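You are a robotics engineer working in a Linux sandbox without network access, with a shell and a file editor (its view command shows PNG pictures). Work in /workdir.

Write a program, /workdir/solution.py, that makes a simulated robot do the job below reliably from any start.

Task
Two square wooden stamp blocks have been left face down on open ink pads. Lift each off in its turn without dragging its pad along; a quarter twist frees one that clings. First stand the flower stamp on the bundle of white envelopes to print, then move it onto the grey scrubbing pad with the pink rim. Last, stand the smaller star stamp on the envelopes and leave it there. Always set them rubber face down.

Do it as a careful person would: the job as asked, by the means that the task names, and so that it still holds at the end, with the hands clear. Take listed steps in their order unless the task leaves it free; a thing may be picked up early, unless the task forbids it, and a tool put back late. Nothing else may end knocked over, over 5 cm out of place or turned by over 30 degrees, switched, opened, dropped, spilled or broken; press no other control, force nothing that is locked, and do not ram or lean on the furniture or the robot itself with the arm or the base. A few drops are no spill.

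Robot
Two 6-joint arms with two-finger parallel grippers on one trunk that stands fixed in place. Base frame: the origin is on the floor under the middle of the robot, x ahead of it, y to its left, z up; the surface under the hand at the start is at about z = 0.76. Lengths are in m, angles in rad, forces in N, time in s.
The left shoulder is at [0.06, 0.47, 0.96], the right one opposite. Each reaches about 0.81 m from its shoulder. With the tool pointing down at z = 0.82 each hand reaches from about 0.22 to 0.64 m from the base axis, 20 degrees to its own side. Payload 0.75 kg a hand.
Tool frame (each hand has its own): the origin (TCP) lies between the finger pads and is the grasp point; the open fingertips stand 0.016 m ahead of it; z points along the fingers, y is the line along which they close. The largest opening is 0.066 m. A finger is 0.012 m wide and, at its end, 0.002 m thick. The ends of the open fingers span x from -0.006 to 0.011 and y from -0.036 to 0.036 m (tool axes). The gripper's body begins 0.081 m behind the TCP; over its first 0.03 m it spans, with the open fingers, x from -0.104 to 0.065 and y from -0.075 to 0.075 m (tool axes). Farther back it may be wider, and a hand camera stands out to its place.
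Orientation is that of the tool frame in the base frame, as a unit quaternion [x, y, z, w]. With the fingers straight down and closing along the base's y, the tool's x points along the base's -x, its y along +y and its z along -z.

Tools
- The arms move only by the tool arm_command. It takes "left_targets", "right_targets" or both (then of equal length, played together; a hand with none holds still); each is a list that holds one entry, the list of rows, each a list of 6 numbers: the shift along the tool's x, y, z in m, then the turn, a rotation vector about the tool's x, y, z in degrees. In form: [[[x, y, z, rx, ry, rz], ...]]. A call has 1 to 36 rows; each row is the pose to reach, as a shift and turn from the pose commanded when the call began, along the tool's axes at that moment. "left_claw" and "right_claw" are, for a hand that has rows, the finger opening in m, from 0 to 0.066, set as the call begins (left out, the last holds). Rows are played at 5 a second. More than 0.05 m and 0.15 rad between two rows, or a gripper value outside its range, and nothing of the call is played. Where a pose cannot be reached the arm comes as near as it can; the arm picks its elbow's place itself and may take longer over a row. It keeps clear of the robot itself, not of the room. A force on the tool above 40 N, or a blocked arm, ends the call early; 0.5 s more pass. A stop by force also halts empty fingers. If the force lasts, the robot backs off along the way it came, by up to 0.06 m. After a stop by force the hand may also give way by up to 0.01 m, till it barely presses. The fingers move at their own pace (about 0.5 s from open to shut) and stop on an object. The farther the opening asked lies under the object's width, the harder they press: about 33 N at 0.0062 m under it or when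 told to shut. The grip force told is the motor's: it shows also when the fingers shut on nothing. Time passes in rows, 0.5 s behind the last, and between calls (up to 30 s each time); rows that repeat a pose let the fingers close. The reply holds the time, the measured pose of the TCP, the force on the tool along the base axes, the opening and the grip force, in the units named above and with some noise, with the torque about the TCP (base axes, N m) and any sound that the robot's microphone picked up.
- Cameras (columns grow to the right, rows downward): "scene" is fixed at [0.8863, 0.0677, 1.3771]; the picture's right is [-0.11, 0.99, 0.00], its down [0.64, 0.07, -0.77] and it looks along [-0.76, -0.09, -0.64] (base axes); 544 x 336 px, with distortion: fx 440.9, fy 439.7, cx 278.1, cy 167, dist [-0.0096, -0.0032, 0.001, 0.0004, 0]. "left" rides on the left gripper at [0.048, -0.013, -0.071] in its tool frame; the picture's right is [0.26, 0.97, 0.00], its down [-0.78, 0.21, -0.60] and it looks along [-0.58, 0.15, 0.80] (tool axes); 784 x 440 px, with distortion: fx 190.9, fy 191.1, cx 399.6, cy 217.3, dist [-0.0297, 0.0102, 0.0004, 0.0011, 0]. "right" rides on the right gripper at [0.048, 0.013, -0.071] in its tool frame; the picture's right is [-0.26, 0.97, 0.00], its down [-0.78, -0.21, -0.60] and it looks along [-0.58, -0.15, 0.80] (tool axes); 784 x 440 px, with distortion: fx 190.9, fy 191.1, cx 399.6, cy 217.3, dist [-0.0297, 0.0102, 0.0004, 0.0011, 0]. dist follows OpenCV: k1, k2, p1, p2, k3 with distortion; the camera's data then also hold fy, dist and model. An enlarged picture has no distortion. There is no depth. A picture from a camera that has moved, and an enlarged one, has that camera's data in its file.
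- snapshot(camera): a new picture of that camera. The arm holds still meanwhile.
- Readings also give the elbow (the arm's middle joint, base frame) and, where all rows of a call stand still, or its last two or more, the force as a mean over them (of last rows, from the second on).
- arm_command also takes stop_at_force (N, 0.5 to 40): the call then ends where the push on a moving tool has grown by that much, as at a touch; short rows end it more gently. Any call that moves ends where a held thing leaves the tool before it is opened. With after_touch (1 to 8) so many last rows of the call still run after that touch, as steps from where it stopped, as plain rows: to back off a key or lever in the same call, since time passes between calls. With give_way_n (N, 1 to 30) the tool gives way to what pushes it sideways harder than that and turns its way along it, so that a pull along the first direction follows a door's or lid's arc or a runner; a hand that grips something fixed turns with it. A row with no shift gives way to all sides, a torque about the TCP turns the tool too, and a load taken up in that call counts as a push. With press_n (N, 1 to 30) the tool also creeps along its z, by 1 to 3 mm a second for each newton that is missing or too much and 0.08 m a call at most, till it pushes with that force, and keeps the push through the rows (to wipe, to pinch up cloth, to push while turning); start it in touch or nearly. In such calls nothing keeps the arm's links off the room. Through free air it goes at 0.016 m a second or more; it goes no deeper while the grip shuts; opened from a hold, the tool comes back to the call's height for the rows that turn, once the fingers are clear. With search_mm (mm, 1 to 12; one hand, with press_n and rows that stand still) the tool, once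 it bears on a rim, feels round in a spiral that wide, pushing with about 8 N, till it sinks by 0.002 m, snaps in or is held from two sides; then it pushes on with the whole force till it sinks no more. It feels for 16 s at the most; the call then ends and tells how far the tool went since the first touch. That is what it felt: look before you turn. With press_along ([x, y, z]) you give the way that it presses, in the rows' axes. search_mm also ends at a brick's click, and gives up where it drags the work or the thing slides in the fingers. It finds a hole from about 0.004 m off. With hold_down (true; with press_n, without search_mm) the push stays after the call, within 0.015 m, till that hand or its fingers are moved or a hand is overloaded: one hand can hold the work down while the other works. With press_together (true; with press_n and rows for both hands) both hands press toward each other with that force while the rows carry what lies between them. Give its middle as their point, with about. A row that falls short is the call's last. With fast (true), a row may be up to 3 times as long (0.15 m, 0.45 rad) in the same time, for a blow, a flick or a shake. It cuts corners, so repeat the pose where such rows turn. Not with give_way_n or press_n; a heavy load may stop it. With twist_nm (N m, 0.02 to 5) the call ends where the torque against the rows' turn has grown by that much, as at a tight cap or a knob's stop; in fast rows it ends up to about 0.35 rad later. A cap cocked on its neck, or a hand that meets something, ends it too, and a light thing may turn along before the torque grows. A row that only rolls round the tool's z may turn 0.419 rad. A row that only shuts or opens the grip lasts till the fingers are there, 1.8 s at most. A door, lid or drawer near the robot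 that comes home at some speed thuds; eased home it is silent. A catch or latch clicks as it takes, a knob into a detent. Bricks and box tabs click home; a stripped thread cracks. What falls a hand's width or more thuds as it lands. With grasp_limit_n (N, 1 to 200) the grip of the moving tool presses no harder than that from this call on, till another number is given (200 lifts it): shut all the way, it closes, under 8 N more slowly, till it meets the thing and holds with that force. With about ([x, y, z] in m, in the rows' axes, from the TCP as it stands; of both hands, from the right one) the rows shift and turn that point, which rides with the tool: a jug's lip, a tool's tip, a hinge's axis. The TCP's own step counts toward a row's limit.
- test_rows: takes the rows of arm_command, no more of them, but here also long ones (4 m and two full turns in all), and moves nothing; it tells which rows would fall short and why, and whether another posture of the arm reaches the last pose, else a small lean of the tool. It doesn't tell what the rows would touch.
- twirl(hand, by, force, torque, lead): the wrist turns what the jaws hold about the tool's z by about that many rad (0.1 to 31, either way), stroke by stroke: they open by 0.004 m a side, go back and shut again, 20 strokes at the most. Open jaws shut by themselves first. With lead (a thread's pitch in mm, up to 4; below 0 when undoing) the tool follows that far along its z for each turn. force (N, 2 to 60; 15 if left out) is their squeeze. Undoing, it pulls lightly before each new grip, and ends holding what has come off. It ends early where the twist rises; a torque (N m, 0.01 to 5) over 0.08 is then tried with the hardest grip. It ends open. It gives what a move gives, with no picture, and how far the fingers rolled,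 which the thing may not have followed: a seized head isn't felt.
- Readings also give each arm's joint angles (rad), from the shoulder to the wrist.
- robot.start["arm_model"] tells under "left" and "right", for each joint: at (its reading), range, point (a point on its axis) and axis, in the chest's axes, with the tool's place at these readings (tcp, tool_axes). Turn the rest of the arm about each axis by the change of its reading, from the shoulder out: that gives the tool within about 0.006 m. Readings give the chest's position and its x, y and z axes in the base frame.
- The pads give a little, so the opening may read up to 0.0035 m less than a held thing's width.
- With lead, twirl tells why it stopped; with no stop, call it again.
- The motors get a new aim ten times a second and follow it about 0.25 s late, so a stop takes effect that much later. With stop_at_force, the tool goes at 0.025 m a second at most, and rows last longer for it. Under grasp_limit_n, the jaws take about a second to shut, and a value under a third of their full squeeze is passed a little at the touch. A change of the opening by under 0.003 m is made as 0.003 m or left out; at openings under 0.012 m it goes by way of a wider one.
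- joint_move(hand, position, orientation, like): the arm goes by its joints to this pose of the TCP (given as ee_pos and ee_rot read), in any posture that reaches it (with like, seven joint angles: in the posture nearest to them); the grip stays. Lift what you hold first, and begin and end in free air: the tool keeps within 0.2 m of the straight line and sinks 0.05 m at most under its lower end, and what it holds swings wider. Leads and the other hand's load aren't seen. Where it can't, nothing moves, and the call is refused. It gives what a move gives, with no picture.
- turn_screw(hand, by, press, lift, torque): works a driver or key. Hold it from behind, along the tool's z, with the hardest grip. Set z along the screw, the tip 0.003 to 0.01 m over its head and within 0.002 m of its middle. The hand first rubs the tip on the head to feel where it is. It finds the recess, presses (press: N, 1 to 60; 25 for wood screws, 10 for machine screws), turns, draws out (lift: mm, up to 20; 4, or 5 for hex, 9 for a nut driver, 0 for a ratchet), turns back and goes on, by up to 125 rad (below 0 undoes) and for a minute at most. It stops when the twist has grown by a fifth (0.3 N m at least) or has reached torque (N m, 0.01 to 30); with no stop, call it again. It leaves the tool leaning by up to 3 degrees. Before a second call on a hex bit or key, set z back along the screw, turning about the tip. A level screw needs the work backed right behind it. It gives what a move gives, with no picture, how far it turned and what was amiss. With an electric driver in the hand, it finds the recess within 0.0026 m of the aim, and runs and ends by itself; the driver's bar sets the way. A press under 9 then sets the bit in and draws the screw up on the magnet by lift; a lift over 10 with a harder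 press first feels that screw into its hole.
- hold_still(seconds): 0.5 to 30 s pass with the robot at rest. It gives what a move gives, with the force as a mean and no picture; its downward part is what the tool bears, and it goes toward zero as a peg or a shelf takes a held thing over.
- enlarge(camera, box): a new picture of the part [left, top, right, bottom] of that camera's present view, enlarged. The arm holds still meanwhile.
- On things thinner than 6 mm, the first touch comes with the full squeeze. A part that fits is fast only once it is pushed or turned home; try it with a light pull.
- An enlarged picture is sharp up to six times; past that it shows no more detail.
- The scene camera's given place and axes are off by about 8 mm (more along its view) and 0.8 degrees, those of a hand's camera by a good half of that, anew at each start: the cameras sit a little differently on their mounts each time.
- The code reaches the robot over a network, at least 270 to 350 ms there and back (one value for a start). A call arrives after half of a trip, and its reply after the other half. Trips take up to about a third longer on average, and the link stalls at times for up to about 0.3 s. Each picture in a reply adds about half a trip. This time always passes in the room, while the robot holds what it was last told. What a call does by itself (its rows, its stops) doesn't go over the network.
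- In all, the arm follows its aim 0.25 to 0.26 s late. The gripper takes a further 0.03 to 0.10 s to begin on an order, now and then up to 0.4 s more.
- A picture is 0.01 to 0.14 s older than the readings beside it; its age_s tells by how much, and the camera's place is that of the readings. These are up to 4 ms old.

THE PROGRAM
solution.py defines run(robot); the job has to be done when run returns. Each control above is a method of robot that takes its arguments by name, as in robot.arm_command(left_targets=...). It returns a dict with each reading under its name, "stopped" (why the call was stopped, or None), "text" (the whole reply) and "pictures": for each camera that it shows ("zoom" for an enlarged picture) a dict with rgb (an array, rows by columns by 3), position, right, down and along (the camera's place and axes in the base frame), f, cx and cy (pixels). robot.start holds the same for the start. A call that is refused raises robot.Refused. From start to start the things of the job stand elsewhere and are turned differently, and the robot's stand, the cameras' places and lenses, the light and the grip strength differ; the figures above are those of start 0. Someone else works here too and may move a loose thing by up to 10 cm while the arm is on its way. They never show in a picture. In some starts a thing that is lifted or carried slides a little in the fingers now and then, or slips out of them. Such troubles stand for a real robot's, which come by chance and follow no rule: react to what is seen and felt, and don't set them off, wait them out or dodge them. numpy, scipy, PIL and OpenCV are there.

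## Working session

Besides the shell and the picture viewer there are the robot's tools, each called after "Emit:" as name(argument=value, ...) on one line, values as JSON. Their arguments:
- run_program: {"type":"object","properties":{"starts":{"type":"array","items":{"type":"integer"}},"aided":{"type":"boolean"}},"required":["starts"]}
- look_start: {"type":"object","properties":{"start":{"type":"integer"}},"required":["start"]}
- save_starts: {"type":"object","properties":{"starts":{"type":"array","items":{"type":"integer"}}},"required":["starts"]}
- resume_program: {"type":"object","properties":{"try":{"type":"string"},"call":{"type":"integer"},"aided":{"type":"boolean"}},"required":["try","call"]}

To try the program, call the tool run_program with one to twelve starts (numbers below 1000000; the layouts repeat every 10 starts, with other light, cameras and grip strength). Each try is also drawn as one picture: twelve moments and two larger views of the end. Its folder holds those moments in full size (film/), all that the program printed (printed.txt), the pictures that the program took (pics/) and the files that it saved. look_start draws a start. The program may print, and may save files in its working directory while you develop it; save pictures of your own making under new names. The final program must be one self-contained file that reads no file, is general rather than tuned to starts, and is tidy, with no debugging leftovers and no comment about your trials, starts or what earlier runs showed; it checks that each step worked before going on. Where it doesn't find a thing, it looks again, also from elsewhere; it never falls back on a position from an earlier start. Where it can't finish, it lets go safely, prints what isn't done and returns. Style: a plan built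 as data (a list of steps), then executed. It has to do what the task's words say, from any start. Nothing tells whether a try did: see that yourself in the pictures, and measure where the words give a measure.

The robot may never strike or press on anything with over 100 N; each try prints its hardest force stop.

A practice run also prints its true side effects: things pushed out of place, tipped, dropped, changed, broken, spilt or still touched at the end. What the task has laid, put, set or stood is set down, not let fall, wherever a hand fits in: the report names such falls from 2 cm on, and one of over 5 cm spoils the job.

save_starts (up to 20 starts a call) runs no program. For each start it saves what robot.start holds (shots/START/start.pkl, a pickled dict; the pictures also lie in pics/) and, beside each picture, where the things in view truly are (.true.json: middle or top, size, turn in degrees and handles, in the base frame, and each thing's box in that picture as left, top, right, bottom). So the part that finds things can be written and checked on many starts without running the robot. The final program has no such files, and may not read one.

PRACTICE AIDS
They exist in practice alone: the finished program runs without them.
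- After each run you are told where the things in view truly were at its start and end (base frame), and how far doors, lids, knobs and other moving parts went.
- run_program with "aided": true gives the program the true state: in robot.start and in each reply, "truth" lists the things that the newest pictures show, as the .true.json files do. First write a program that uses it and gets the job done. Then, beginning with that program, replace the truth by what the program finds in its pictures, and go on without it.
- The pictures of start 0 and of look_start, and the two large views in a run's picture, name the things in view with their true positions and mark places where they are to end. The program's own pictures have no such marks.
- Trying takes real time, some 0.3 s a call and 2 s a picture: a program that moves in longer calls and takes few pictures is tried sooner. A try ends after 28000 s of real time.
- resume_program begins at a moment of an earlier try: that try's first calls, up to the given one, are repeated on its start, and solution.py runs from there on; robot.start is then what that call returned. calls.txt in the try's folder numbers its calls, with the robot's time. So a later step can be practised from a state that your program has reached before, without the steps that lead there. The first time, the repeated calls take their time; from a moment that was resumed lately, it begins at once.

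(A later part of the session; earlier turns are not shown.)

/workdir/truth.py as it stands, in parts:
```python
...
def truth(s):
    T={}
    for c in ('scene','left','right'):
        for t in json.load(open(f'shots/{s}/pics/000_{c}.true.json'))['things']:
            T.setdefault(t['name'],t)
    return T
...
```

View /workdir/view/lefts.png

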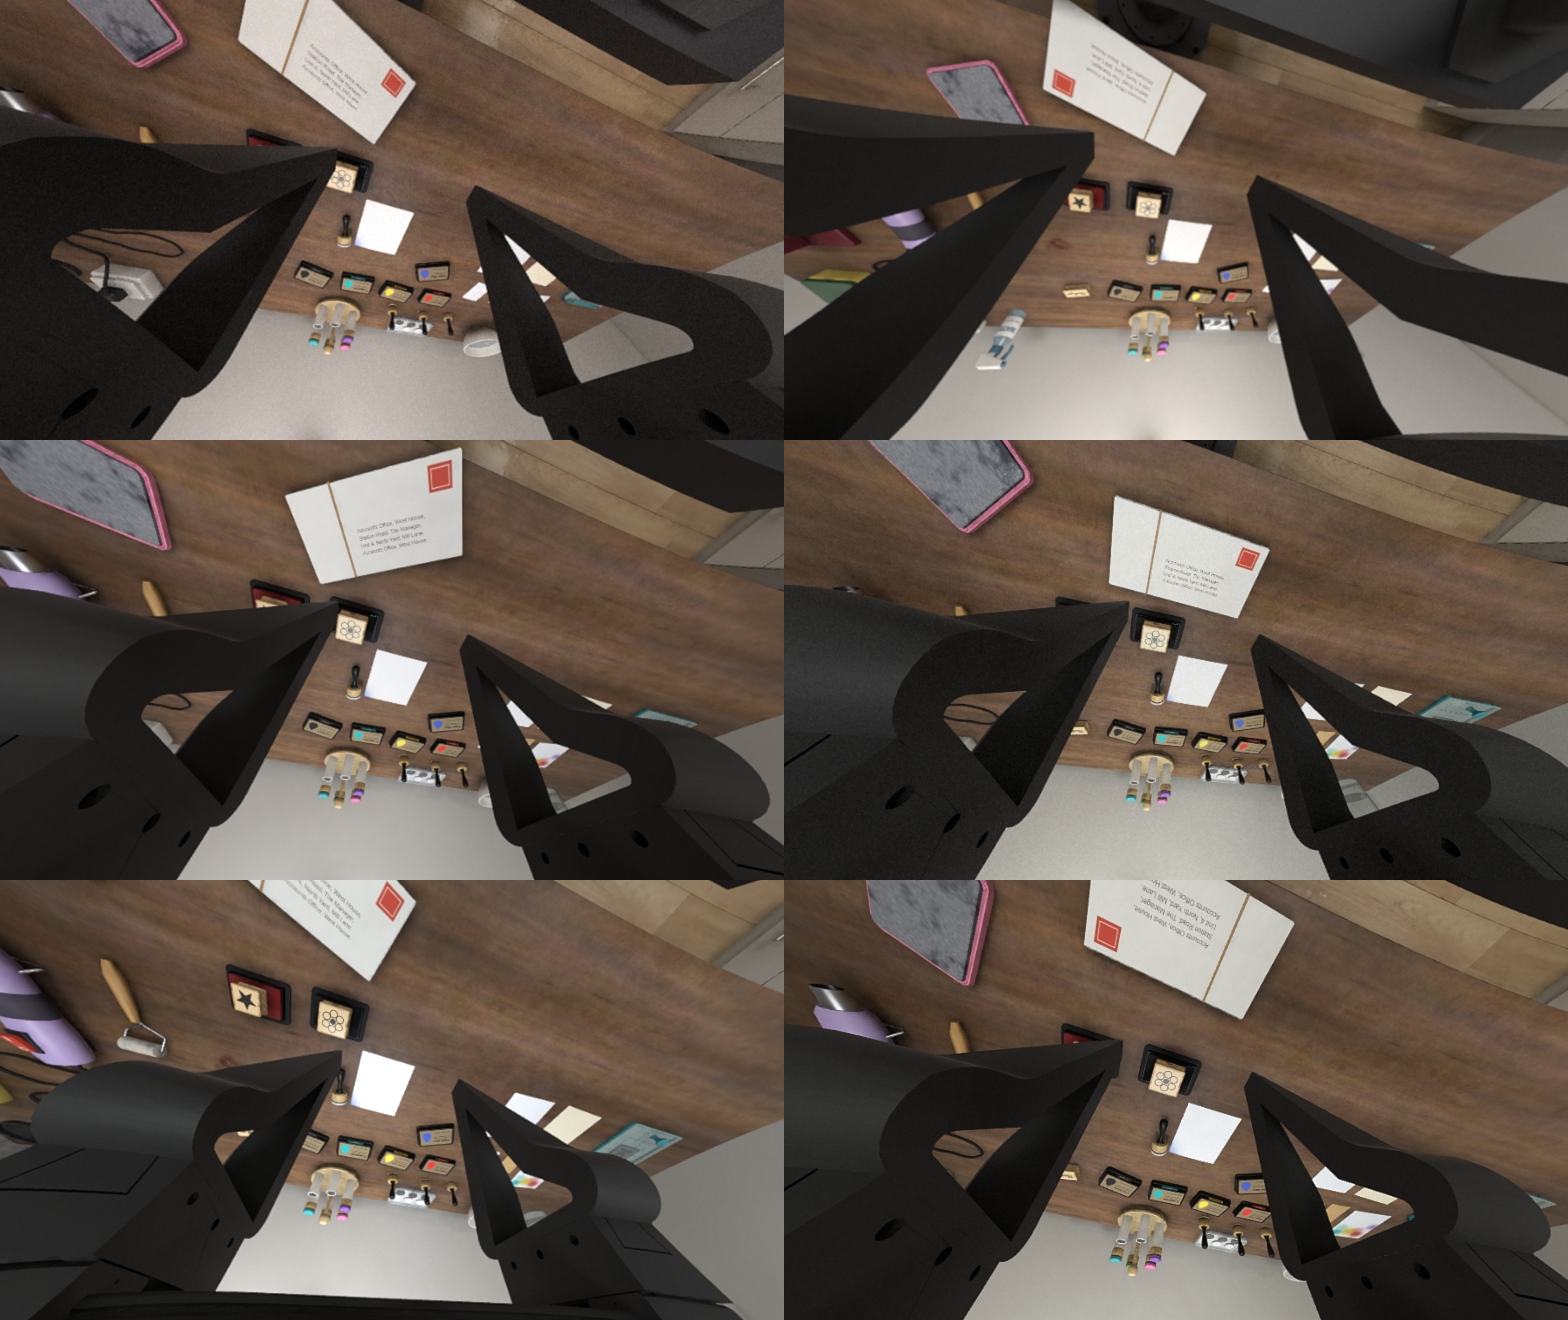

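View /workdir/view/scenes2.png

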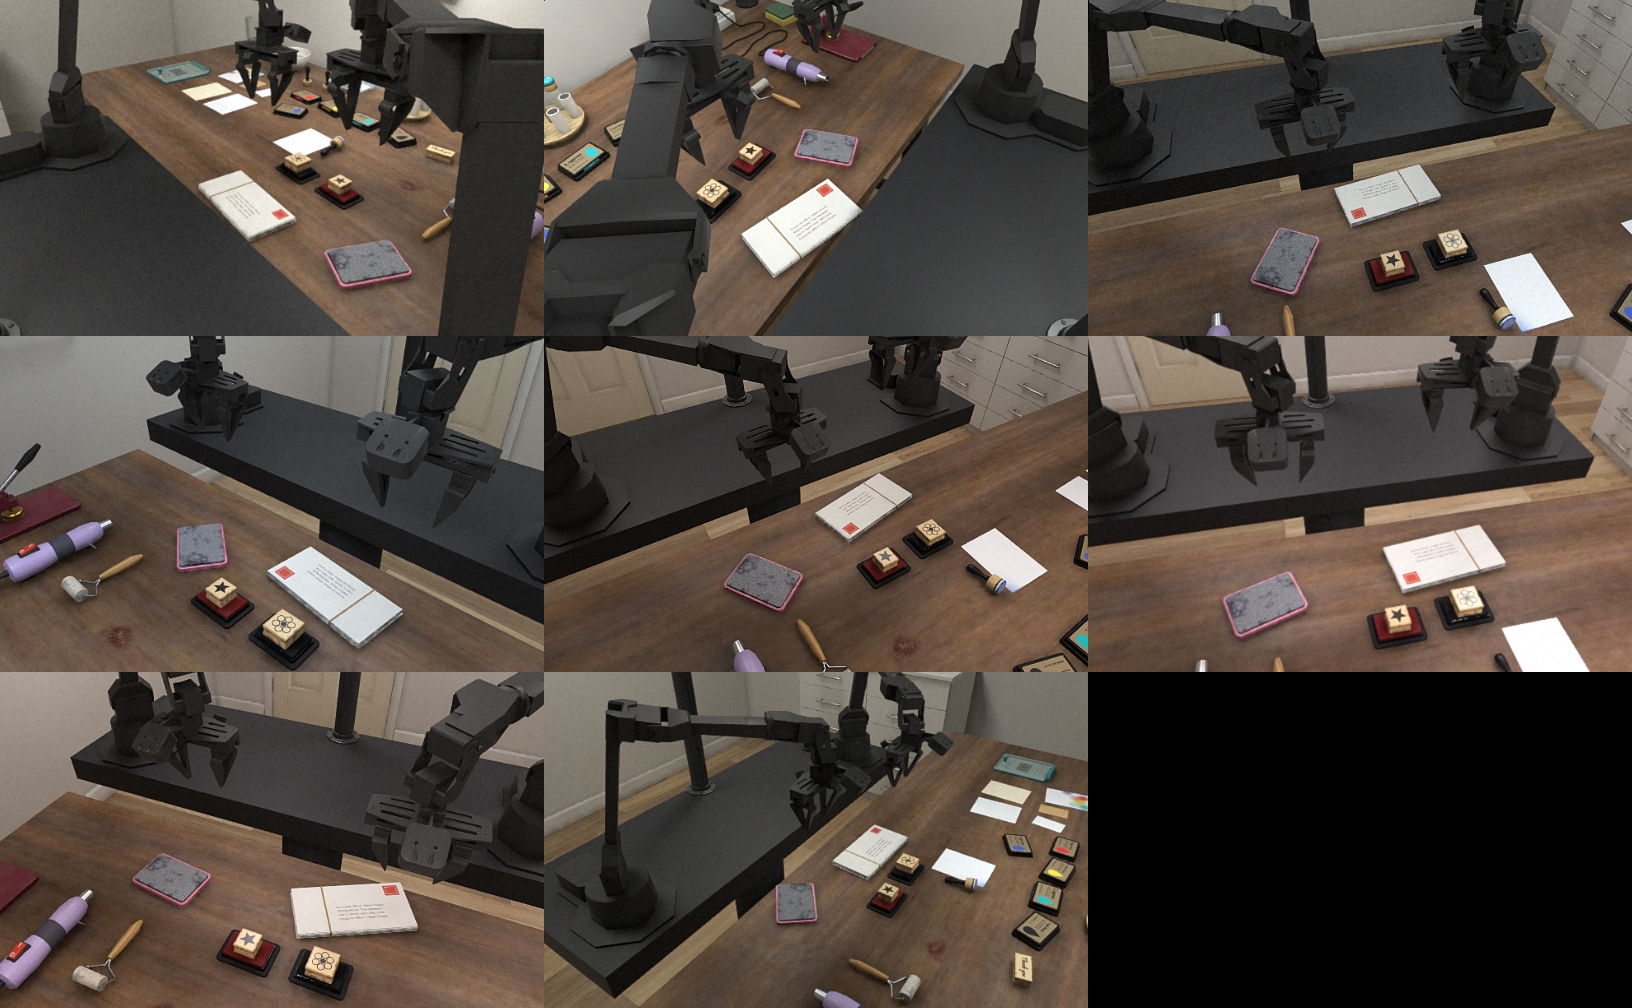

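```bash
cd /workdir; cat > mounts.py <<'E'
import pickle,numpy as np
from scipy.spatial.transform import Rotation as Rot
np.set_printoptions(precision=3,suppress=True)
for s in range(20):
    d=pickle.load(open(f'shots/{s}/start.pkl','rb'))
    o=[]
    for h in ('left','right'):
        R=Rot.from_quat(d[h+'_ee_rot']).as_matrix(); p=np.array(d[h+'_ee_pos']); c=d['pictures'][h]
        o+= [R.T@(c['position']-p), R.T@c['along'], R.T@c['right']]
    print(s,*o, c['f'],c['cx'],c['cy'],c['dist'][:2])
E
python3 mounts.py
cat > solution.py <<'E'
import numpy as np, time
def show(tag, r):
    print('==', tag, r.get('stopped'), list(r.get('pictures', {}).keys()), [k for k in r.keys()])
    print(r['text'])
def run(robot):
    print([a for a in dir(robot) if not a.startswith('_')])
    print(robot.start.get('truth'))
    r = robot.arm_command(left_targets=[[[-0.03,0,0,0,0,0],[-0.06,0,0,0,0,0]]]); show('move', r)
    r = robot.arm_command(left_targets=[[[0,0,0.03,0,0,0],[0,0,0.06,0,0,0]]], right_targets=[[[0,0,0,0,0,0]]*2]); show('move2', r)
    r = robot.snapshot(camera='left'); show('snap', r)
    r = robot.enlarge(camera='left', box=[300,100,500,300]); show('zoom', r)
    print({k:(v if k!='rgb' else v.shape) for k,v in r['pictures']['zoom'].items()})
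    r = robot.enlarge(camera='scene', box=[240,250,420,336]); show('zoom', r)
    print({k:(v if k!='rgb' else v.shape) for k,v in r['pictures']['zoom'].items()})
    r = robot.test_rows(left_targets=[[[0,-0.4,0.1,0,0,0]]]); show('test', r)
    r = robot.hold_still(seconds=0.5); show('hold', r)
    r = robot.joint_move(hand='left', position=[0.42,0.17,0.92], orientation=[0,1,0,0]); show('jm', r)
    r = robot.snapshot(camera='left'); show('snap', r)
    print(r.get('truth'))
E
```

```text
0 [ 0.048 -0.013 -0.071] [-0.575  0.155  0.803] [ 0.259  0.966 -0.001] [ 0.048  0.012 -0.071] [-0.575 -0.151  0.804] [-0.253  0.967  0.   ] 190.9 399.6 217.3 [-0.03  0.01]
1 [ 0.048 -0.013 -0.071] [-0.577  0.152  0.802] [0.255 0.967 0.001] [ 0.047  0.013 -0.07 ] [-0.576 -0.153  0.803] [-0.256  0.967  0.001] 190.9 399.6 217.3 [-0.03  0.01]
2 [ 0.048 -0.013 -0.07 ] [-0.577  0.151  0.803] [0.255 0.967 0.002] [ 0.047  0.013 -0.07 ] [-0.576 -0.154  0.803] [-0.256  0.966  0.001] 190.9 399.6 217.3 [-0.03  0.01]
3 [ 0.05  -0.013 -0.069] [-0.576  0.154  0.803] [ 0.256  0.967 -0.001] [ 0.049  0.012 -0.07 ] [-0.576 -0.151  0.804] [-0.256  0.967 -0.002] 190.9 399.6 217.3 [-0.03  0.01]
4 [ 0.048 -0.013 -0.071] [-0.575  0.151  0.804] [0.255 0.967 0.001] [ 0.048  0.013 -0.07 ] [-0.577 -0.154  0.802] [-0.256  0.967  0.001] 190.9 399.6 217.3 [-0.03  0.01]
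5 [ 0.048 -0.013 -0.07 ] [-0.576  0.153  0.803] [ 0.256  0.967 -0.   ] [ 0.047  0.013 -0.07 ] [-0.577 -0.154  0.802] [-0.257  0.966  0.001] 190.9 399.6 217.3 [-0.03  0.01]
6 [ 0.048 -0.013 -0.071] [-0.577  0.151  0.803] [0.256 0.967 0.002] [ 0.048  0.013 -0.07 ] [-0.578 -0.155  0.801] [-0.256  0.967  0.002] 190.9 399.6 217.3 [-0.03  0.01]
7 [ 0.048 -0.013 -0.071] [-0.576  0.154  0.803] [ 0.257  0.966 -0.001] [ 0.048  0.013 -0.07 ] [-0.576 -0.152  0.803] [-0.255  0.967  0.   ] 190.9 399.6 217.3 [-0.03  0.01]
8 [ 0.048 -0.013 -0.07 ] [-0.576  0.153  0.803] [ 0.255  0.967 -0.001] [ 0.048  0.012 -0.07 ] [-0.578 -0.153  0.802] [-0.256  0.967  0.   ] 190.9 399.6 217.3 [-0.03  0.01]
9 [ 0.048 -0.013 -0.07 ] [-0.577  0.153  0.802] [0.257 0.966 0.   ] [ 0.047  0.012 -0.07 ] [-0.577 -0.152  0.802] [-0.256  0.967 -0.001] 190.9 399.6 217.3 [-0.03  0.01]
10 [ 0.048 -0.012 -0.071] [-0.578  0.151  0.802] [0.253 0.967 0.001] [ 0.049  0.012 -0.07 ] [-0.576 -0.155  0.803] [-0.259  0.966  0.001] 190.9 399.6 217.3 [-0.03  0.01]
11 [ 0.048 -0.013 -0.07 ] [-0.576  0.152  0.803] [0.255 0.967 0.   ] [ 0.048  0.013 -0.07 ] [-0.576 -0.153  0.803] [-0.256  0.967  0.   ] 190.9 399.6 217.3 [-0.03  0.01]
12 [ 0.048 -0.013 -0.071] [-0.577  0.153  0.802] [0.257 0.967 0.   ] [ 0.048  0.013 -0.07 ] [-0.577 -0.153  0.802] [-0.257  0.967 -0.   ] 190.9 399.6 217.3 [-0.03  0.01]
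13 [ 0.048 -0.013 -0.071] [-0.577  0.153  0.802] [ 0.255  0.967 -0.001] [ 0.048  0.012 -0.071] [-0.578 -0.153  0.802] [-0.257  0.967 -0.001] 190.9 399.6 217.3 [-0.03  0.01]
14 [ 0.047 -0.013 -0.071] [-0.575  0.152  0.804] [0.256 0.967 0.   ] [ 0.048  0.013 -0.07 ] [-0.576 -0.153  0.803] [-0.257  0.967  0.001] 190.9 399.6 217.3 [-0.03  0.01]
15 [ 0.048 -0.013 -0.07 ] [-0.576  0.154  0.803] [ 0.256  0.967 -0.002] [ 0.049  0.012 -0.07 ] [-0.576 -0.153  0.803] [-0.256  0.967  0.001] 190.9 399.6 217.3 [-0.03  0.01]
16 [ 0.048 -0.013 -0.07 ] [-0.579  0.153  0.801] [ 0.256  0.967 -0.   ] [ 0.047  0.013 -0.07 ] [-0.578 -0.152  0.802] [-0.256  0.967 -0.001] 190.9 399.6 217.3 [-0.03  0.01]
17 [ 0.048 -0.013 -0.071] [-0.576  0.153  0.803] [ 0.256  0.967 -0.001] [ 0.047  0.012 -0.07 ] [-0.576 -0.153  0.803] [-0.256  0.967  0.001] 190.9 399.6 217.3 [-0.03  0.01]
18 [ 0.048 -0.013 -0.07 ] [-0.576  0.153  0.803] [0.257 0.966 0.   ] [ 0.047  0.013 -0.07 ] [-0.576 -0.152  0.803] [-0.255  0.967  0.001] 190.9 399.6 217.3 [-0.03  0.01]
19 [ 0.048 -0.012 -0.071] [-0.575  0.154  0.803] [ 0.255  0.967 -0.002] [ 0.049  0.013 -0.07 ] [-0.577 -0.153  0.803] [-0.257  0.967  0.   ] 190.9 399.6 217.3 [-0.03  0.01]
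```

Emit:
run_program(starts=[0], aided=true)

```text
start 0: the program ran to its end; ended at 7 s after 9 calls; force stops 0; side effects: none; picture: runs/002_start0/film.png
truly, at the start (base frame, m): flower stamp middle [0.47, 0.17, 0.787], turned -90.0 degrees; bundle of envelopes middle [0.307, 0.049, 0.767], turned 69.0 degrees; stamp scrubbing pad middle [0.402, -0.149, 0.767], turned 3.0 degrees; star stamp middle [0.48, 0.04, 0.787], turned -90.0 degrees; blue ink pad middle [0.47, 0.17, 0.768], turned -90.0 degrees; red ink pad middle [0.48, 0.04, 0.768], turned -90.0 degrees; ink roller middle [0.567, -0.17, 0.767], turned -90.0 degrees; rubber roller middle [0.635, -0.17, 0.776], turned to 1.8 degrees (shut 0.0, open 360.0); blending tool for blue ink middle [0.603, 0.194, 0.773], turned -84.0 degrees; craft heat tool middle [0.596, -0.285, 0.785], turned -90.0 degrees; white card with a blue corner middle [0.589, 0.276, 0.761], its own corners [[0.52, 0.331, 0.76], [0.519, 0.223, 0.76], [0.659, 0.222, 0.76], [0.659, 0.33, 0.76]], 100% lying open; heat tool switch middle [0.655, -0.286, 0.815], turned to -12.0 degrees (shut -12.0, open 12.0)
truly, at the end (base frame, m): flower stamp middle [0.47, 0.17, 0.787], turned -90.0 degrees; bundle of envelopes middle [0.307, 0.049, 0.767], turned 69.0 degrees; stamp scrubbing pad middle [0.402, -0.149, 0.767], turned 3.0 degrees; star stamp middle [0.48, 0.04, 0.787], turned -90.0 degrees; blue ink pad middle [0.47, 0.17, 0.768], turned -90.0 degrees; red ink pad middle [0.48, 0.04, 0.768], turned -90.0 degrees; blending tool for blue ink middle [0.603, 0.194, 0.773], turned -84.0 degrees; white card with a blue corner middle [0.589, 0.276, 0.761], its own corners [[0.52, 0.331, 0.76], [0.519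, 0.223, 0.76], [0.659, 0.222, 0.76], [0.659, 0.33, 0.76]], 100% lying open; blue foam pad middle [0.642, 0.199, 0.779], turned -84.0 degrees; ink roller middle [0.567, -0.17, 0.767], turned -90.0 degrees; rubber roller middle [0.635, -0.17, 0.776], turned to 1.8 degrees (shut 0.0, open 360.0); black ink pad lid middle [0.804, 0.135, 0.772], turned -106.0 degrees; black ink pad middle [0.804, 0.135, 0.768], turned -106.0 degrees; craft heat tool middle [0.596, -0.285, 0.785], turned -90.0 degrees; blue ink pad lid middle [0.684, 0.451, 0.767], turned -64.0 degrees; teal ink pad lid middle [0.8, 0.26, 0.772], turned -87.0 degrees
truly, parts that move: rubber roller turns from 0 (shut) to 360 (open) degrees: 1.8 at the start, 1.8 to 1.8 on the way, 1.8 at the end; heat tool switch turns from -12 (shut) to 12 (open) degrees: -12 at the start, -12 to -12 on the way, -12 at the end
 0.17, 0.787], 'size': [0.046, 0.046, 0.024], 'yaw': -90.0, 'tilt': 0, 'foot_top_z': [0.775, 0.799]}, {'name': 'bundle of envelopes', 'centre': [0.307, 0.049, 0.767], 'size': [0.224, 0.114, 0.014], 'yaw': 69.0, 'tilt': 0, 'foot_top_z': [0.76, 0.774]}, {'name': 'stamp scrubbing pad', 'centre': [0.402, -0.149, 0.767], 'size': [0.135, 0.095, 0.014], 'yaw': 3.0, 'tilt': 0, 'foot_top_z': [0.76, 0.774]}, {'name': 'star stamp', 'centre': [0.48, 0.04, 0.787], 'size': [0.038, 0.038, 0.024], 'yaw': -90.0, 'tilt': 0, 'foot_top_z': [0.775, 0.799]}, {'name': 'blue ink pad', 'centre': [0.47, 0.17, 0.768], 'size': [0.096, 0.069, 0.016], 'yaw': -90.0, 'tilt': 0, 'foot_top_z': [0.76, 0.775]}, {'name': 'red ink pad', 'centre': [0.48, 0.04, 0.768], 'size': [0.096, 0.069, 0.016], 'yaw': -90.0, 'tilt': 0, 'foot_top_z': [0.76, 0.775]}, {'name': 'blending tool for blue ink', 'centre': [0.603, 0.194, 0.773], 'size': [0.031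, 0.031, 0.072], 'yaw': -84.0, 'tilt': 99, 'foot_top_z': [0.75, 0.795]}, {'name': 'white card with a blue corner', 'centre': [0.589, 0.276, 0.761], 'corners': [[0.659, 0.222, 0.76], [0.659, 0.33, 0.76], [0.52, 0.331, 0.76], [0.519, 0.223, 0.76]], 'top_z': 0.761, 'own_corners': [[0.52, 0.331, 0.76], [0.519, 0.223, 0.76], [0.659, 0.222, 0.76], [0.659, 0.33, 0.76]], 'lies_open': 1.0}, {'name': 'blue foam pad', 'centre': [0.642, 0.199, 0.779], 'size': [0.032, 0.032, 0.006], 'yaw': -84.0, 'tilt': 81, 'foot_top_z': [0.76, 0.797]}, {'name': 'ink roller', 'centre': [0.567, -0.17, 0.767], 'size': [0.062, 0.137, 0.018], 'yaw': -90.0, 'tilt': 2, 'foot_top_z': [0.755, 0.778]}, {'name': 'rubber roller', 'centre': [0.635, -0.17, 0.776], 'moves': 'turns', 'axis': [0.0, -1.0, 0.0], 'pivot': [0.635, -0.17, 0.776], 'now': 1.8, 'shut_open': [0.0, 360.0]}, {'name': 'black ink pad lid', 'centre': [0.804, 0.135, 0.772], 'size': [0.096, 0.069, 0.014], 'yaw': -106.0, 'tilt': 0, 'foot_top_z': [0.765, 0.779]}, {'name': 'black ink pad', 'centre': [0.804, 0.135, 0.768], 'size': [0.096, 0.069, 0.016], 'yaw': -106.0, 'tilt': 0, 'foot_top_z': [0.76, 0.775]}, {'name': 'craft heat tool', 'centre': [0.596, -0.285, 0.785], 'size': [0.06, 0.204, 0.053], 'yaw': -90.0, 'tilt': 1, 'foot_top_z': [0.758, 0.812]}, {'name': 'blue ink pad lid', 'centre': [0.684, 0.451, 0.767], 'size': [0.096, 0.069, 0.014], 'yaw': -64.0, 'tilt': 0, 'foot_top_z': [0.76, 0.774]}, {'name': 'teal ink pad lid', 'centre': [0.8, 0.26, 0.772], 'size': [0.096, 0.069, 0.014], 'yaw': -87.0, 'tilt': 0, 'foot_top_z': [0.765, 0.779]}]
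```

```bash
cd /workdir; ls -R runs/002_start0 | head -50; cat runs/002_start0/calls.txt; cut -c1-420 runs/002_start0/printed.txt | grep -v -e '^right_' -e chest -e elbow
```

```text
runs/002_start0:
calls.txt
film
film.png
pics
printed.txt
solution.py

runs/002_start0/film:
00_0s.png
01_0s.png
02_0s.png
03_6s.png
04_6s.png
05_6s.png
06_6s.png
07_6s.png
08_6s.png
09_7s.png
10_7s.png
11_7s.png

runs/002_start0/pics:
000_left.json
000_left.png
000_right.json
000_right.png
000_scene.json
000_scene.png
003_left.json
003_left.png
004_zoom.json
004_zoom.png
005_zoom.json
005_zoom.png
010_left.json
010_left.png
1 1.1 s arm_command
2 2.4 s arm_command
3 2.7 s snapshot
4 3.2 s enlarge
5 3.7 s enlarge
6 4.2 s test_rows
7 5.5 s hold_still
8 6.8 s joint_move
9 7.1 s snapshot
['Refused', 'start']
[{'name': 'flower stamp', 'centre': [0.47, 0.17, 0.787], 'size': [0.046, 0.046, 0.024], 'yaw': -90.0, 'tilt': 0, 'foot_top_z': [0.775, 0.799]}, {'name': 'bundle of envelopes', 'centre': [0.307, 0.049, 0.767], 'size': [0.224, 0.114, 0.014], 'yaw': 69.0, 'tilt': 0, 'foot_top_z': [0.76, 0.774]}, {'name': 'stamp scrubbing pad', 'centre': [0.402, -0.149, 0.767], 'size': [0.135, 0.095, 0.014], 'yaw': 3.0, 'tilt': 0, 'foot_
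clock: 1.1
left_ee_pos: [0.3711, 0.1642, 1.0563]
left_ee_rot: [0.001, 1.0, 0.003, -0.003]
left_contact_force: [-13.7, 14.3, -9.1]
left_wrist_torque: [-0.18, -0.27, 0.05]
left_width: 0.0661
left_finger_force: 0.0
left_joint angles: [0.777, 0.276, 0.0, 1.216, 0.002, 1.658, 0.773]
left joints allow a turn about the tool's z of: [3.84, -2.269]
clock: 2.4
left_ee_pos: [0.3742, 0.1628, 1.0028]
left_ee_rot: [0.0, 1.0, -0.001, 0.0]
left_contact_force: [1.5, -3.1, 6.3]
left_wrist_torque: [0.29, 0.12, 0.03]
left_width: 0.0661
left_finger_force: 0.1
left_joint angles: [0.773, 0.283, 0.0, 1.386, 0.002, 1.473, 0.771]
left joints allow a turn about the tool's z of: [3.84, -2.269]
right joints allow a turn about the tool's z of: [2.094, -3.84]
== snap None ['left'] ['stopped', 'text', 'taken', 'truth', 'pictures']
taken
== zoom None ['zoom'] ['stopped', 'text', '2.18 times; it has an f, cx and cy of its own', 'truth', 'pictures']
2.18 times; it has an f, cx and cy of its own
{'position': array([0.3259, 0.15  , 1.0725]), 'right': array([-2.580e-01,  9.662e-01, -6.000e-04]), 'down': array([0.7762, 0.2076, 0.5953]), 'along': array([ 0.5752,  0.1531, -0.8035]), 'f': 417.1, 'cx': 391.5, 'cy': 260.6, 'age_s': 0.039, 'rgb': (443, 784, 3)}
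== zoom None ['zoom'] ['stopped', 'text', '3.02 times; it has an f, cx and cy of its own', 'truth', 'pictures']
3.02 times; it has an f, cx and cy of its own
{'position': array([0.8863, 0.0677, 1.3771]), 'right': array([-0.1125,  0.9937,  0.    ]), 'down': array([ 0.6374,  0.0721, -0.7672]), 'along': array([-0.7623, -0.0863, -0.6415]), 'f': 1331.0, 'cx': 115.0, 'cy': -185.6, 'age_s': 0.022, 'rgb': (333, 544, 3)}
== test None [] ['stopped', 'text', 'left hand would fall short', 'truth', 'pictures']
left hand would fall short: row 1 (row 1: the arm is stretched; short by 0.238 m and 0.0 rad; no clear posture reaches the last pose from here)
clock: 5.5
left_ee_pos: [0.3742, 0.1631, 1.001]
left_ee_rot: [0.0, 1.0, 0.0, -0.001]
left_contact_force: [0.1, -1.1, 5.5]
left_mean force: [0.41, -1.26, 5.45]
left_wrist_torque: [0.22, 0.18, 0.02]
left_width: 0.0661
left_finger_force: 0.0
left_joint angles: [0.773, 0.283, 0.0, 1.389, 0.002, 1.47, 0.771]
clock: 6.8
left_ee_pos: [0.4184, 0.1692, 0.92]
left_ee_rot: [0.001, 1.0, 0.001, -0.002]
left_contact_force: [2.4, -2.4, 6.2]
left_wrist_torque: [0.18, 0.23, 0.03]
left_width: 0.0661
left_finger_force: 0.1
left_joint angles: [0.698, 0.44, 0.0, 1.424, 0.002, 1.283, 0.695]
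== snap None ['left'] ['stopped', 'text', 'taken', 'truth', 'pictures']
taken
[{'name': 'flower stamp', 'centre': [0.47, 0.17, 0.787], 'size': [0.046, 0.046, 0.024], 'yaw': -90.0, 'tilt': 0, 'foot_top_z': [0.775, 0.799]}, {'name': 'bundle of envelopes', 'centre': [0.307, 0.049, 0.767], 'size': [0.224, 0.114, 0.014], 'yaw': 69.0, 'tilt': 0, 'foot_top_z': [0.76, 0.774]}, {'name': 'stamp scrubbing pad', 'centre': [0.402, -0.149, 0.767], 'size': [0.135, 0.095, 0.014], 'yaw': 3.0, 'tilt': 0, 'foot_
```

View /workdir/runs/002_start0/pics/010_left.png

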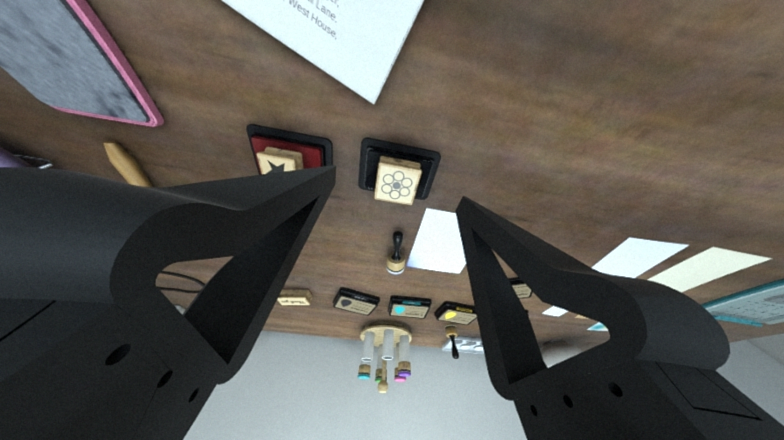

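View /workdir/runs/002_start0/pics/005_zoom.png

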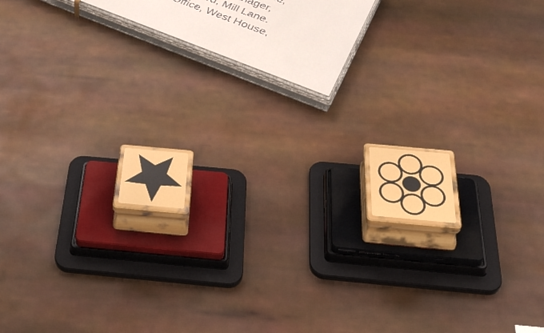

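```bash
cd /workdir; grep -e '^== ' runs/002_start0/printed.txt | cut -c1-100; cat runs/002_start0/pics/010_left.json
```

```text
== move None [] ['stopped', 'text', 'clock', 'left_ee_pos', 'left_ee_rot', 'left_contact_force', 'le
== move2 None [] ['stopped', 'text', 'clock', 'left_ee_pos', 'left_ee_rot', 'left_contact_force', 'l
== snap None ['left'] ['stopped', 'text', 'taken', 'truth', 'pictures']
== zoom None ['zoom'] ['stopped', 'text', '2.18 times; it has an f, cx and cy of its own', 'truth', 
== zoom None ['zoom'] ['stopped', 'text', '3.02 times; it has an f, cx and cy of its own', 'truth', 
== test None [] ['stopped', 'text', 'left hand would fall short', 'truth', 'pictures']
== hold None [] ['stopped', 'text', 'clock', 'left_ee_pos', 'left_ee_rot', 'left_contact_force', 'le
== jm None [] ['stopped', 'text', 'clock', 'left_ee_pos', 'left_ee_rot', 'left_contact_force', 'left
== snap None ['left'] ['stopped', 'text', 'taken', 'truth', 'pictures']
{"position": [0.3712, 0.1561, 0.9901], "right": [-0.2559, 0.9667, 0.0017], "down": [0.7781, 0.205, 0.5937], "along": [0.5736, 0.1533, -0.8047], "f": 190.9, "cx": 399.6, "cy": 217.3, "fy": 191.1, "dist": [-0.0297, 0.0102, 0.0004, 0.0011, 0], "model": "radial", "age_s": 0.024}
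```

```bash
cd /workdir; cat > lib0.py <<'E'
import numpy as np, pickle
from scipy.spatial.transform import Rotation as Rot
DOWN = np.diag([-1.0, 1.0, -1.0])
def grip_rot(az, tilt):
    return Rot.from_euler('z', az, degrees=True).as_matrix() @ Rot.from_euler('y', -tilt, degrees=True).as_matrix() @ DOWN
class A:
    def __init__(s, robot):
        s.r = robot; s.last = dict(robot.start); s.log = []; s.truth = {}
        s.note(robot.start)
    def note(s, r):
        s.last.update({k: v for k, v in r.items() if k != 'pictures'})
        for t in r.get('truth') or []: s.truth[t['name']] = t
        return r
    def pose(s, h):
        return np.array(s.last[h+'_ee_pos']), Rot.from_quat(s.last[h+'_ee_rot']).as_matrix()
    def go(s, h, p, R, step=0.04, astep=0.13, hold=1, **kw):
        p0, R0 = s.pose(h)
        d = R0.T @ (np.array(p) - p0); w = Rot.from_matrix(R0.T @ R).as_rotvec()
        n = int(max(1, np.ceil(np.linalg.norm(d)/step), np.ceil(np.linalg.norm(w)/astep)))
        rows = [list(map(float, np.r_[d*k/n, np.degrees(w)*k/n])) for k in range(1, n+1)]
        rows += [rows[-1]]*hold
        return s.note(s.r.arm_command(**{h+'_targets': [rows]}, **kw))
    def claw(s, h, w, n=4, **kw):
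        return s.note(s.r.arm_command(**{h+'_targets': [[[0]*6]*n], h+'_claw': w}, **kw))
    def snap(s, cam, tag, box=None):
        r = s.note(s.r.snapshot(camera=cam) if box is None else s.r.enlarge(camera=cam, box=[int(b) for b in box]))
        pic = r['pictures'][cam if box is None else 'zoom']
        s.log.append(dict(tag=tag, cam=cam, pic=pic, state={k: v for k, v in s.last.items() if k not in ('text','arm_model')}, truth=dict(s.truth)))
        return pic
    def save(s):
        pickle.dump(s.log, open('log.pkl', 'wb'))
    def say(s, tag, h):
        l = s.last
        print(tag, 't', l['clock'], l[h+'_ee_pos'], l[h+'_ee_rot'], 'F', l[h+'_contact_force'], 'T', l[h+'_wrist_torque'], 'w', l[h+'_width'], l[h+'_finger_force'], l['stopped'])
def proj(pic, P):
    d = np.array(P) - pic['position']; z = d @ pic['along']
    return np.array([pic['cx'] + pic['f']*(d @ pic['right'])/z, pic['cy'] + pic['f']*(d @ pic['down'])/z])
E
cat lib0.py > solution.py; cat >> solution.py <<'E'
def run(robot):
    a = A(robot)
    T = a.truth
    fl = np.array(T['flower stamp']['centre']); st = np.array(T['star stamp']['centre']); en = np.array(T['bundle of envelopes']['centre']); sc = np.array(T['stamp scrubbing pad']['centre'])
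    a.go('right', [0.33, -0.33, 1.0], grip_rot(30, 0))
    a.go('left', en + [0, 0, 0.1], grip_rot(-20, 0))
    a.snap('left', 'env'); a.snap('left', 'tips', [280, 100, 520, 235])
    a.claw('left', 0.03); a.snap('left', 'env30'); a.snap('left', 'tips30', [280, 100, 520, 235]); a.claw('left', 0.066)
    for name, P, az, tilt, back in [('fl', fl, 0, 0, [0.0, 0, 0.08]), ('fl', fl, 0, 0, [0.04, 0, 0.06]), ('fl', fl, 0, 20, [0.0, 0, 0.08]), ('fl', fl, -90, 20, [0.0, 0, 0.08]),  ('fl', fl, -45, 0, [0.04, -0.04, 0.07]), ('st', st, -45, 20, [0.01, -0.01, 0.08])]:
        a.go('left', P + back, grip_rot(az, tilt), hold=2); a.say(name, 'left')
        pic = a.snap('left', name)
        u = proj(pic, P + [0, 0, 0.012]); a.snap('left', name + 'z', [max(0,u[0]-125), max(0,u[1]-80), u[0]+125, max(0,u[1]-80)+160])
    a.go('left', [0.33, 0.33, 1.0], grip_rot(-30, 0))
    for name, P, az, tilt, back in [('sc', sc, 45, 0, [0.0, 0, 0.1]), ('env', en, 70, 30, [0.0, -0.03, 0.1]), ('st', st, 90, 30, [0.0, 0, 0.08])]:
        a.go('right', P + back, grip_rot(az, tilt), hold=2); a.say(name, 'right')
        a.snap('right', name)
    a.go('right', [0.33, -0.33, 1.0], grip_rot(30, 0))
    a.snap('scene', 'scene')
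    a.save()
E
```

```text
(no output)
```

Emit:
run_program(starts=[0,3], aided=true)

```text
start 0: the program ran to its end; ended at 46 s after 35 calls; force stops 0; side effects: none; picture: runs/003_start0/film.png
truly, at the start (base frame, m): flower stamp middle [0.47, 0.17, 0.787], turned -90.0 degrees; bundle of envelopes middle [0.307, 0.049, 0.767], turned 69.0 degrees; stamp scrubbing pad middle [0.402, -0.149, 0.767], turned 3.0 degrees; star stamp middle [0.48, 0.04, 0.787], turned -90.0 degrees; blue ink pad middle [0.47, 0.17, 0.768], turned -90.0 degrees; red ink pad middle [0.48, 0.04, 0.768], turned -90.0 degrees; ink roller middle [0.567, -0.17, 0.767], turned -90.0 degrees; rubber roller middle [0.635, -0.17, 0.776], turned to 1.8 degrees (shut 0.0, open 360.0); blending tool for blue ink middle [0.603, 0.194, 0.773], turned -84.0 degrees; craft heat tool middle [0.596, -0.285, 0.785], turned -90.0 degrees; white card with a blue corner middle [0.589, 0.276, 0.761], its own corners [[0.52, 0.331, 0.76], [0.519, 0.223, 0.76], [0.659, 0.222, 0.76], [0.659, 0.33, 0.76]], 100% lying open; heat tool switch middle [0.655, -0.286, 0.815], turned to -12.0 degrees (shut -12.0, open 12.0)
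truly, at the end (base frame, m): flower stamp middle [0.47, 0.17, 0.787], turned -90.0 degrees; bundle of envelopes middle [0.307, 0.049, 0.767], turned 69.0 degrees; stamp scrubbing pad middle [0.402, -0.149, 0.767], turned 3.0 degrees; star stamp middle [0.48, 0.04, 0.787], turned -90.0 degrees; embosser lever middle [0.567, -0.49, 0.875], turned to -0.0 degrees (shut 0.0, open 33.0); blue ink pad middle [0.47, 0.17, 0.768], turned -90.0 degrees; craft heat tool middle [0.596, -0.285, 0.785], turned -90.0 degrees; ink roller middle [0.567, -0.17, 0.767], turned -90.0 degrees; white card with a blue corner middle [0.589, 0.276, 0.761], its own corners [[0.52, 0.331, 0.76], [0.519, 0.223, 0.76], [0.659, 0.222, 0.76], [0.659, 0.33, 0.76]], 100% lying open; heat tool switch middle [0.655, -0.286, 0.815], turned to -12.0 degrees (shut -12.0, open 12.0); seal embosser middle [0.587, -0.49, 0.803], turned -90.0 degrees; embosser die middle [0.61, -0.49, 0.783], slid to -0.0 (shut 0.0, open 0.008); blending tool for blue ink middle [0.603, 0.194, 0.773], turned -84.0 degrees; red ink pad middle [0.48, 0.04, 0.768], turned -90.0 degrees; rubber roller middle [0.635, -0.17, 0.776], turned to 1.8 degrees (shut 0.0, open 360.0); blue foam pad middle [0.642, 0.199, 0.779], turned -84.0 degrees
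truly, parts that move: rubber roller turns from 0 (shut) to 360 (open) degrees: 1.8 at the start, 1.8 to 1.8 on the way, 1.8 at the end; heat tool switch turns from -12 (shut) to 12 (open) degrees: -12 at the start, -12 to -12 on the way, -12 at the end; embosser lever turns from 0 (shut) to 33 (open) degrees: -0 at the start, -0 to -0 on the way, -0 at the end; embosser die slides from 0 (shut) to 8 (open) mm: -0 at the start, -0 to -0 on the way, -0 at the end
fl t 12.4 [0.4693, 0.1668, 0.8655] [0.002, 1.0, -0.003, -0.001] F [-18.0, 12.5, -1.0] T [-0.17, -0.28, 0.05] w 0.0661 0.1 None
fl t 15.2 [0.5089, 0.1696, 0.8476] [0.002, 1.0, -0.003, -0.001] F [-21.7, 13.7, 0.4] T [-0.13, -0.3, 0.02] w 0.0661 0.0 None
fl t 18.0 [0.4706, 0.1731, 0.8501] [-0.002, 0.987, 0.011, 0.163] F [16.2, -13.7, -4.9] T [0.19, 0.3, 0.12] w 0.0661 0.0 None
fl t 22.8 [0.4685, 0.1691, 0.8838] [0.698, 0.693, -0.12, 0.137] F [-16.4, 7.8, 0.3] T [-0.01, -0.37, 0.09] w 0.0661 0.0 None
fl t 26.4 [0.5123, 0.131, 0.8559] [0.383, 0.924, -0.004, -0.001] F [-24.0, 18.4, -0.8] T [-0.29, -0.23, 0.0] w 0.0661 0.0 None
st t 29.3 [0.4888, 0.0323, 0.8423] [0.38, 0.912, -0.055, 0.144] F [13.6, -12.0, -4.9] T [0.02, 0.1, -0.01] w 0.0661 0.0 None
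sc t 35.9 [0.4038, -0.1513, 0.8702] [-0.38, 0.925, -0.001, 0.003] F [-9.0, -9.6, 1.7] T [-0.19, 0.34, -0.05] w 0.0661 0.0 None
env t 38.8 [0.3087, 0.0187, 0.8674] [-0.556, 0.79, 0.146, 0.212] F [-2.8, -4.2, 4.3] T [-0.37, 0.16, 0.08] w 0.0661 0.1 None
st t 41.5 [0.4773, 0.0425, 0.8648] [0.684, -0.682, -0.184, -0.183] F [-23.3, -22.0, -1.3] T [0.15, -0.33, -0.18] w 0.0661 0.1 None

start 3: the program ran to its end; ended at 44 s after 35 calls; force stops 0; side effects: none; picture: runs/003_start3/film.png
truly, at the start (base frame, m): flower stamp middle [0.47, 0.07, 0.787], turned -90.0 degrees; bundle of envelopes middle [0.281, 0.014, 0.767], turned -106.0 degrees; stamp scrubbing pad middle [0.362, -0.19, 0.767], turned -160.0 degrees; star stamp middle [0.48, -0.06, 0.787], turned -90.0 degrees; ink roller middle [0.567, -0.27, 0.767], turned -90.0 degrees; craft heat tool middle [0.596, -0.385, 0.785], turned -90.0 degrees; rubber roller middle [0.635, -0.27, 0.776], turned to 1.8 degrees (shut 0.0, open 360.0); heat tool switch middle [0.655, -0.386, 0.815], turned to -12.0 degrees (shut -12.0, open 12.0); red ink pad middle [0.48, -0.06, 0.768], turned -90.0 degrees; embosser lever middle [0.567, -0.59, 0.875], turned to -0.0 degrees (shut 0.0, open 33.0); blue ink pad middle [0.47, 0.07, 0.768], turned -90.0 degrees; embosser die middle [0.61, -0.59, 0.783], slid to -0.0 (shut 0.0, open 0.008); seal embosser middle [0.587, -0.59, 0.803], turned -90.0 degrees; blending tool for blue ink middle [0.603, 0.094, 0.773], turned -84.0 degrees; white card with a blue corner middle [0.589, 0.176, 0.761], its own corners [[0.52, 0.231, 0.76], [0.519, 0.123, 0.76], [0.659, 0.122, 0.76], [0.659, 0.23, 0.76]], 100% lying open
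truly, at the end (base frame, m): flower stamp middle [0.47, 0.07, 0.787], turned -90.0 degrees; bundle of envelopes middle [0.281, 0.014, 0.767], turned -106.0 degrees; stamp scrubbing pad middle [0.362, -0.19, 0.767], turned -160.0 degrees; star stamp middle [0.48, -0.06, 0.787], turned -90.0 degrees; ink roller middle [0.567, -0.27, 0.767], turned -90.0 degrees; craft heat tool middle [0.596, -0.385, 0.785], turned -90.0 degrees; blue ink pad middle [0.47, 0.07, 0.768], turned -90.0 degrees; embosser lever middle [0.567, -0.59, 0.875], turned to -0.0 degrees (shut 0.0, open 33.0); heat tool switch middle [0.655, -0.386, 0.815], turned to -12.0 degrees (shut -12.0, open 12.0); rubber roller middle [0.635, -0.27, 0.776], turned to 1.8 degrees (shut 0.0, open 360.0); white card with a blue corner middle [0.589, 0.176, 0.761], its own corners [[0.52, 0.231, 0.76], [0.519, 0.123, 0.76], [0.659, 0.122, 0.76], [0.659, 0.23, 0.76]], 100% lying open; red ink pad middle [0.48, -0.06, 0.768], turned -90.0 degrees; blank white card middle [0.575, 0.525, 0.761], its own corners [[0.503, 0.575, 0.76], [0.508, 0.467, 0.76], [0.648, 0.475, 0.76], [0.642, 0.582, 0.76]], 100% lying open; blue ink pad lid middle [0.684, 0.351, 0.767], turned -64.0 degrees; blending tool for blue ink middle [0.603, 0.094, 0.773], turned -84.0 degrees; seal embosser middle [0.587, -0.59, 0.803], turned -90.0 degrees
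truly, parts that move: rubber roller turns from 0 (shut) to 360 (open) degrees: 1.8 at the start, 1.8 to 1.8 on the way, 1.8 at the end; heat tool switch turns from -12 (shut) to 12 (open) degrees: -12 at the start, -12 to -12 on the way, -12 at the end; embosser lever turns from 0 (shut) to 33 (open) degrees: -0 at the start, -0 to -0 on the way, -0 at the end; embosser die slides from 0 (shut) to 8 (open) mm: -0 at the start, -0 to -0 on the way, -0 at the end
fl t 12.1 [0.4658, 0.065, 0.8621] [0.004, 1.0, 0.0, -0.003] F [-24.9, 22.7, -3.4] T [-0.32, -0.33, -0.02] w 0.0659 0.0 None
fl t 14.8 [0.5104, 0.071, 0.8559] [-0.002, 1.0, -0.008, 0.006] F [-13.6, 11.5, 3.9] T [-0.24, -0.42, 0.01] w 0.0659 0.1 None
fl t 17.7 [0.4691, 0.0755, 0.8387] [0.003, 0.988, 0.022, 0.152] F [18.7, -20.5, -4.2] T [0.33, 0.3, 0.13] w 0.0659 0.1 None
fl t 22.5 [0.4686, 0.0682, 0.8864] [0.698, 0.69, -0.122, 0.145] F [-19.1, 14.5, -1.3] T [-0.14, -0.43, 0.14] w 0.0659 0.1 None
fl t 25.6 [0.502, 0.041, 0.8656] [0.484, 0.873, -0.038, 0.042] F [-14.1, 12.7, 0.3] T [-0.4, -0.28, -0.01] w 0.0659 0.1 None
st t 27.7 [0.4988, 0.0328, 0.8642] [0.47, 0.881, -0.037, 0.048] F [-4.0, 3.7, 3.0] T [-0.06, -0.02, 0.03] w 0.0659 0.1 None
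sc t 34.2 [0.3633, -0.1918, 0.8734] [-0.38, 0.925, 0.0, 0.003] F [-10.8, -9.3, 1.0] T [-0.24, 0.34, -0.04] w 0.0659 0.0 None
env t 37.2 [0.2817, -0.0152, 0.8666] [-0.557, 0.789, 0.145, 0.215] F [-0.5, -5.7, 4.5] T [-0.41, 0.19, 0.05] w 0.0659 0.0 None
st t 40.1 [0.4775, -0.0575, 0.8614] [0.684, -0.683, -0.184, -0.178] F [-18.2, -12.8, -0.1] T [0.05, -0.37, -0.18] w 0.0659 0.1 None
```

```bash
cd /workdir; ls runs/003_start0 runs/003_start0/pics | tr '\n' ' '; cat > showlog.py <<'E'
import sys,pickle,cv2,numpy as np
def load(run): return pickle.load(open(f'runs/{run}/log.pkl','rb'))
def tile(ims,cols,out,w=784,h=440,scale=1):
    o=[]
    for i in ims:
        c=np.zeros((h,w,3),np.uint8); s=min(w/i.shape[1],h/i.shape[0]); i=cv2.resize(i,None,fx=s,fy=s,interpolation=cv2.INTER_AREA if s<1 else cv2.INTER_CUBIC) if s!=1 else i
        if i.ndim==2: i=np.dstack([i]*3)
        c[:i.shape[0],:i.shape[1]]=i[:h,:w]; o.append(c)
    while len(o)%cols: o.append(np.zeros_like(o[0]))
    m=np.vstack([np.hstack(o[i:i+cols]) for i in range(0,len(o),cols)])
    cv2.imwrite(out,m[:,:,::-1])
if __name__=='__main__':
    L=load(sys.argv[1]); idx=[int(i) for i in sys.argv[2].split(',')]
    tile([L[i]['pic']['rgb'] for i in idx],2,'view/t.png')
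E
python3 showlog.py 003_start0 1,3,4,5,7,9
```

```text
runs/003_start0: calls.txt film film.png log.pkl pics printed.txt solution.py  runs/003_start0/pics: 000_left.json 000_left.png 000_right.json 000_right.png 000_scene.json 000_scene.png 003_left.json 003_left.png 004_zoom.json 004_zoom.png 007_left.json 007_left.png 008_zoom.json 008_zoom.png 012_left.json 012_left.png 013_zoom.json 013_zoom.png 015_left.json 015_left.png 016_zoom.json 016_zoom.png 019_left.json 019_left.png 020_zoom.json 020_zoom.png 022_left.json 022_left.png 024_zoom.json 024_zoom.png 026_left.json 026_left.png 027_zoom.json 027_zoom.png 030_left.json 030_left.png 031_zoom.json 031_zoom.png 035_right.json 035_right.png 037_right.json 037_right.png 040_right.json 040_right.png 042_scene.json 042_scene.png 
```

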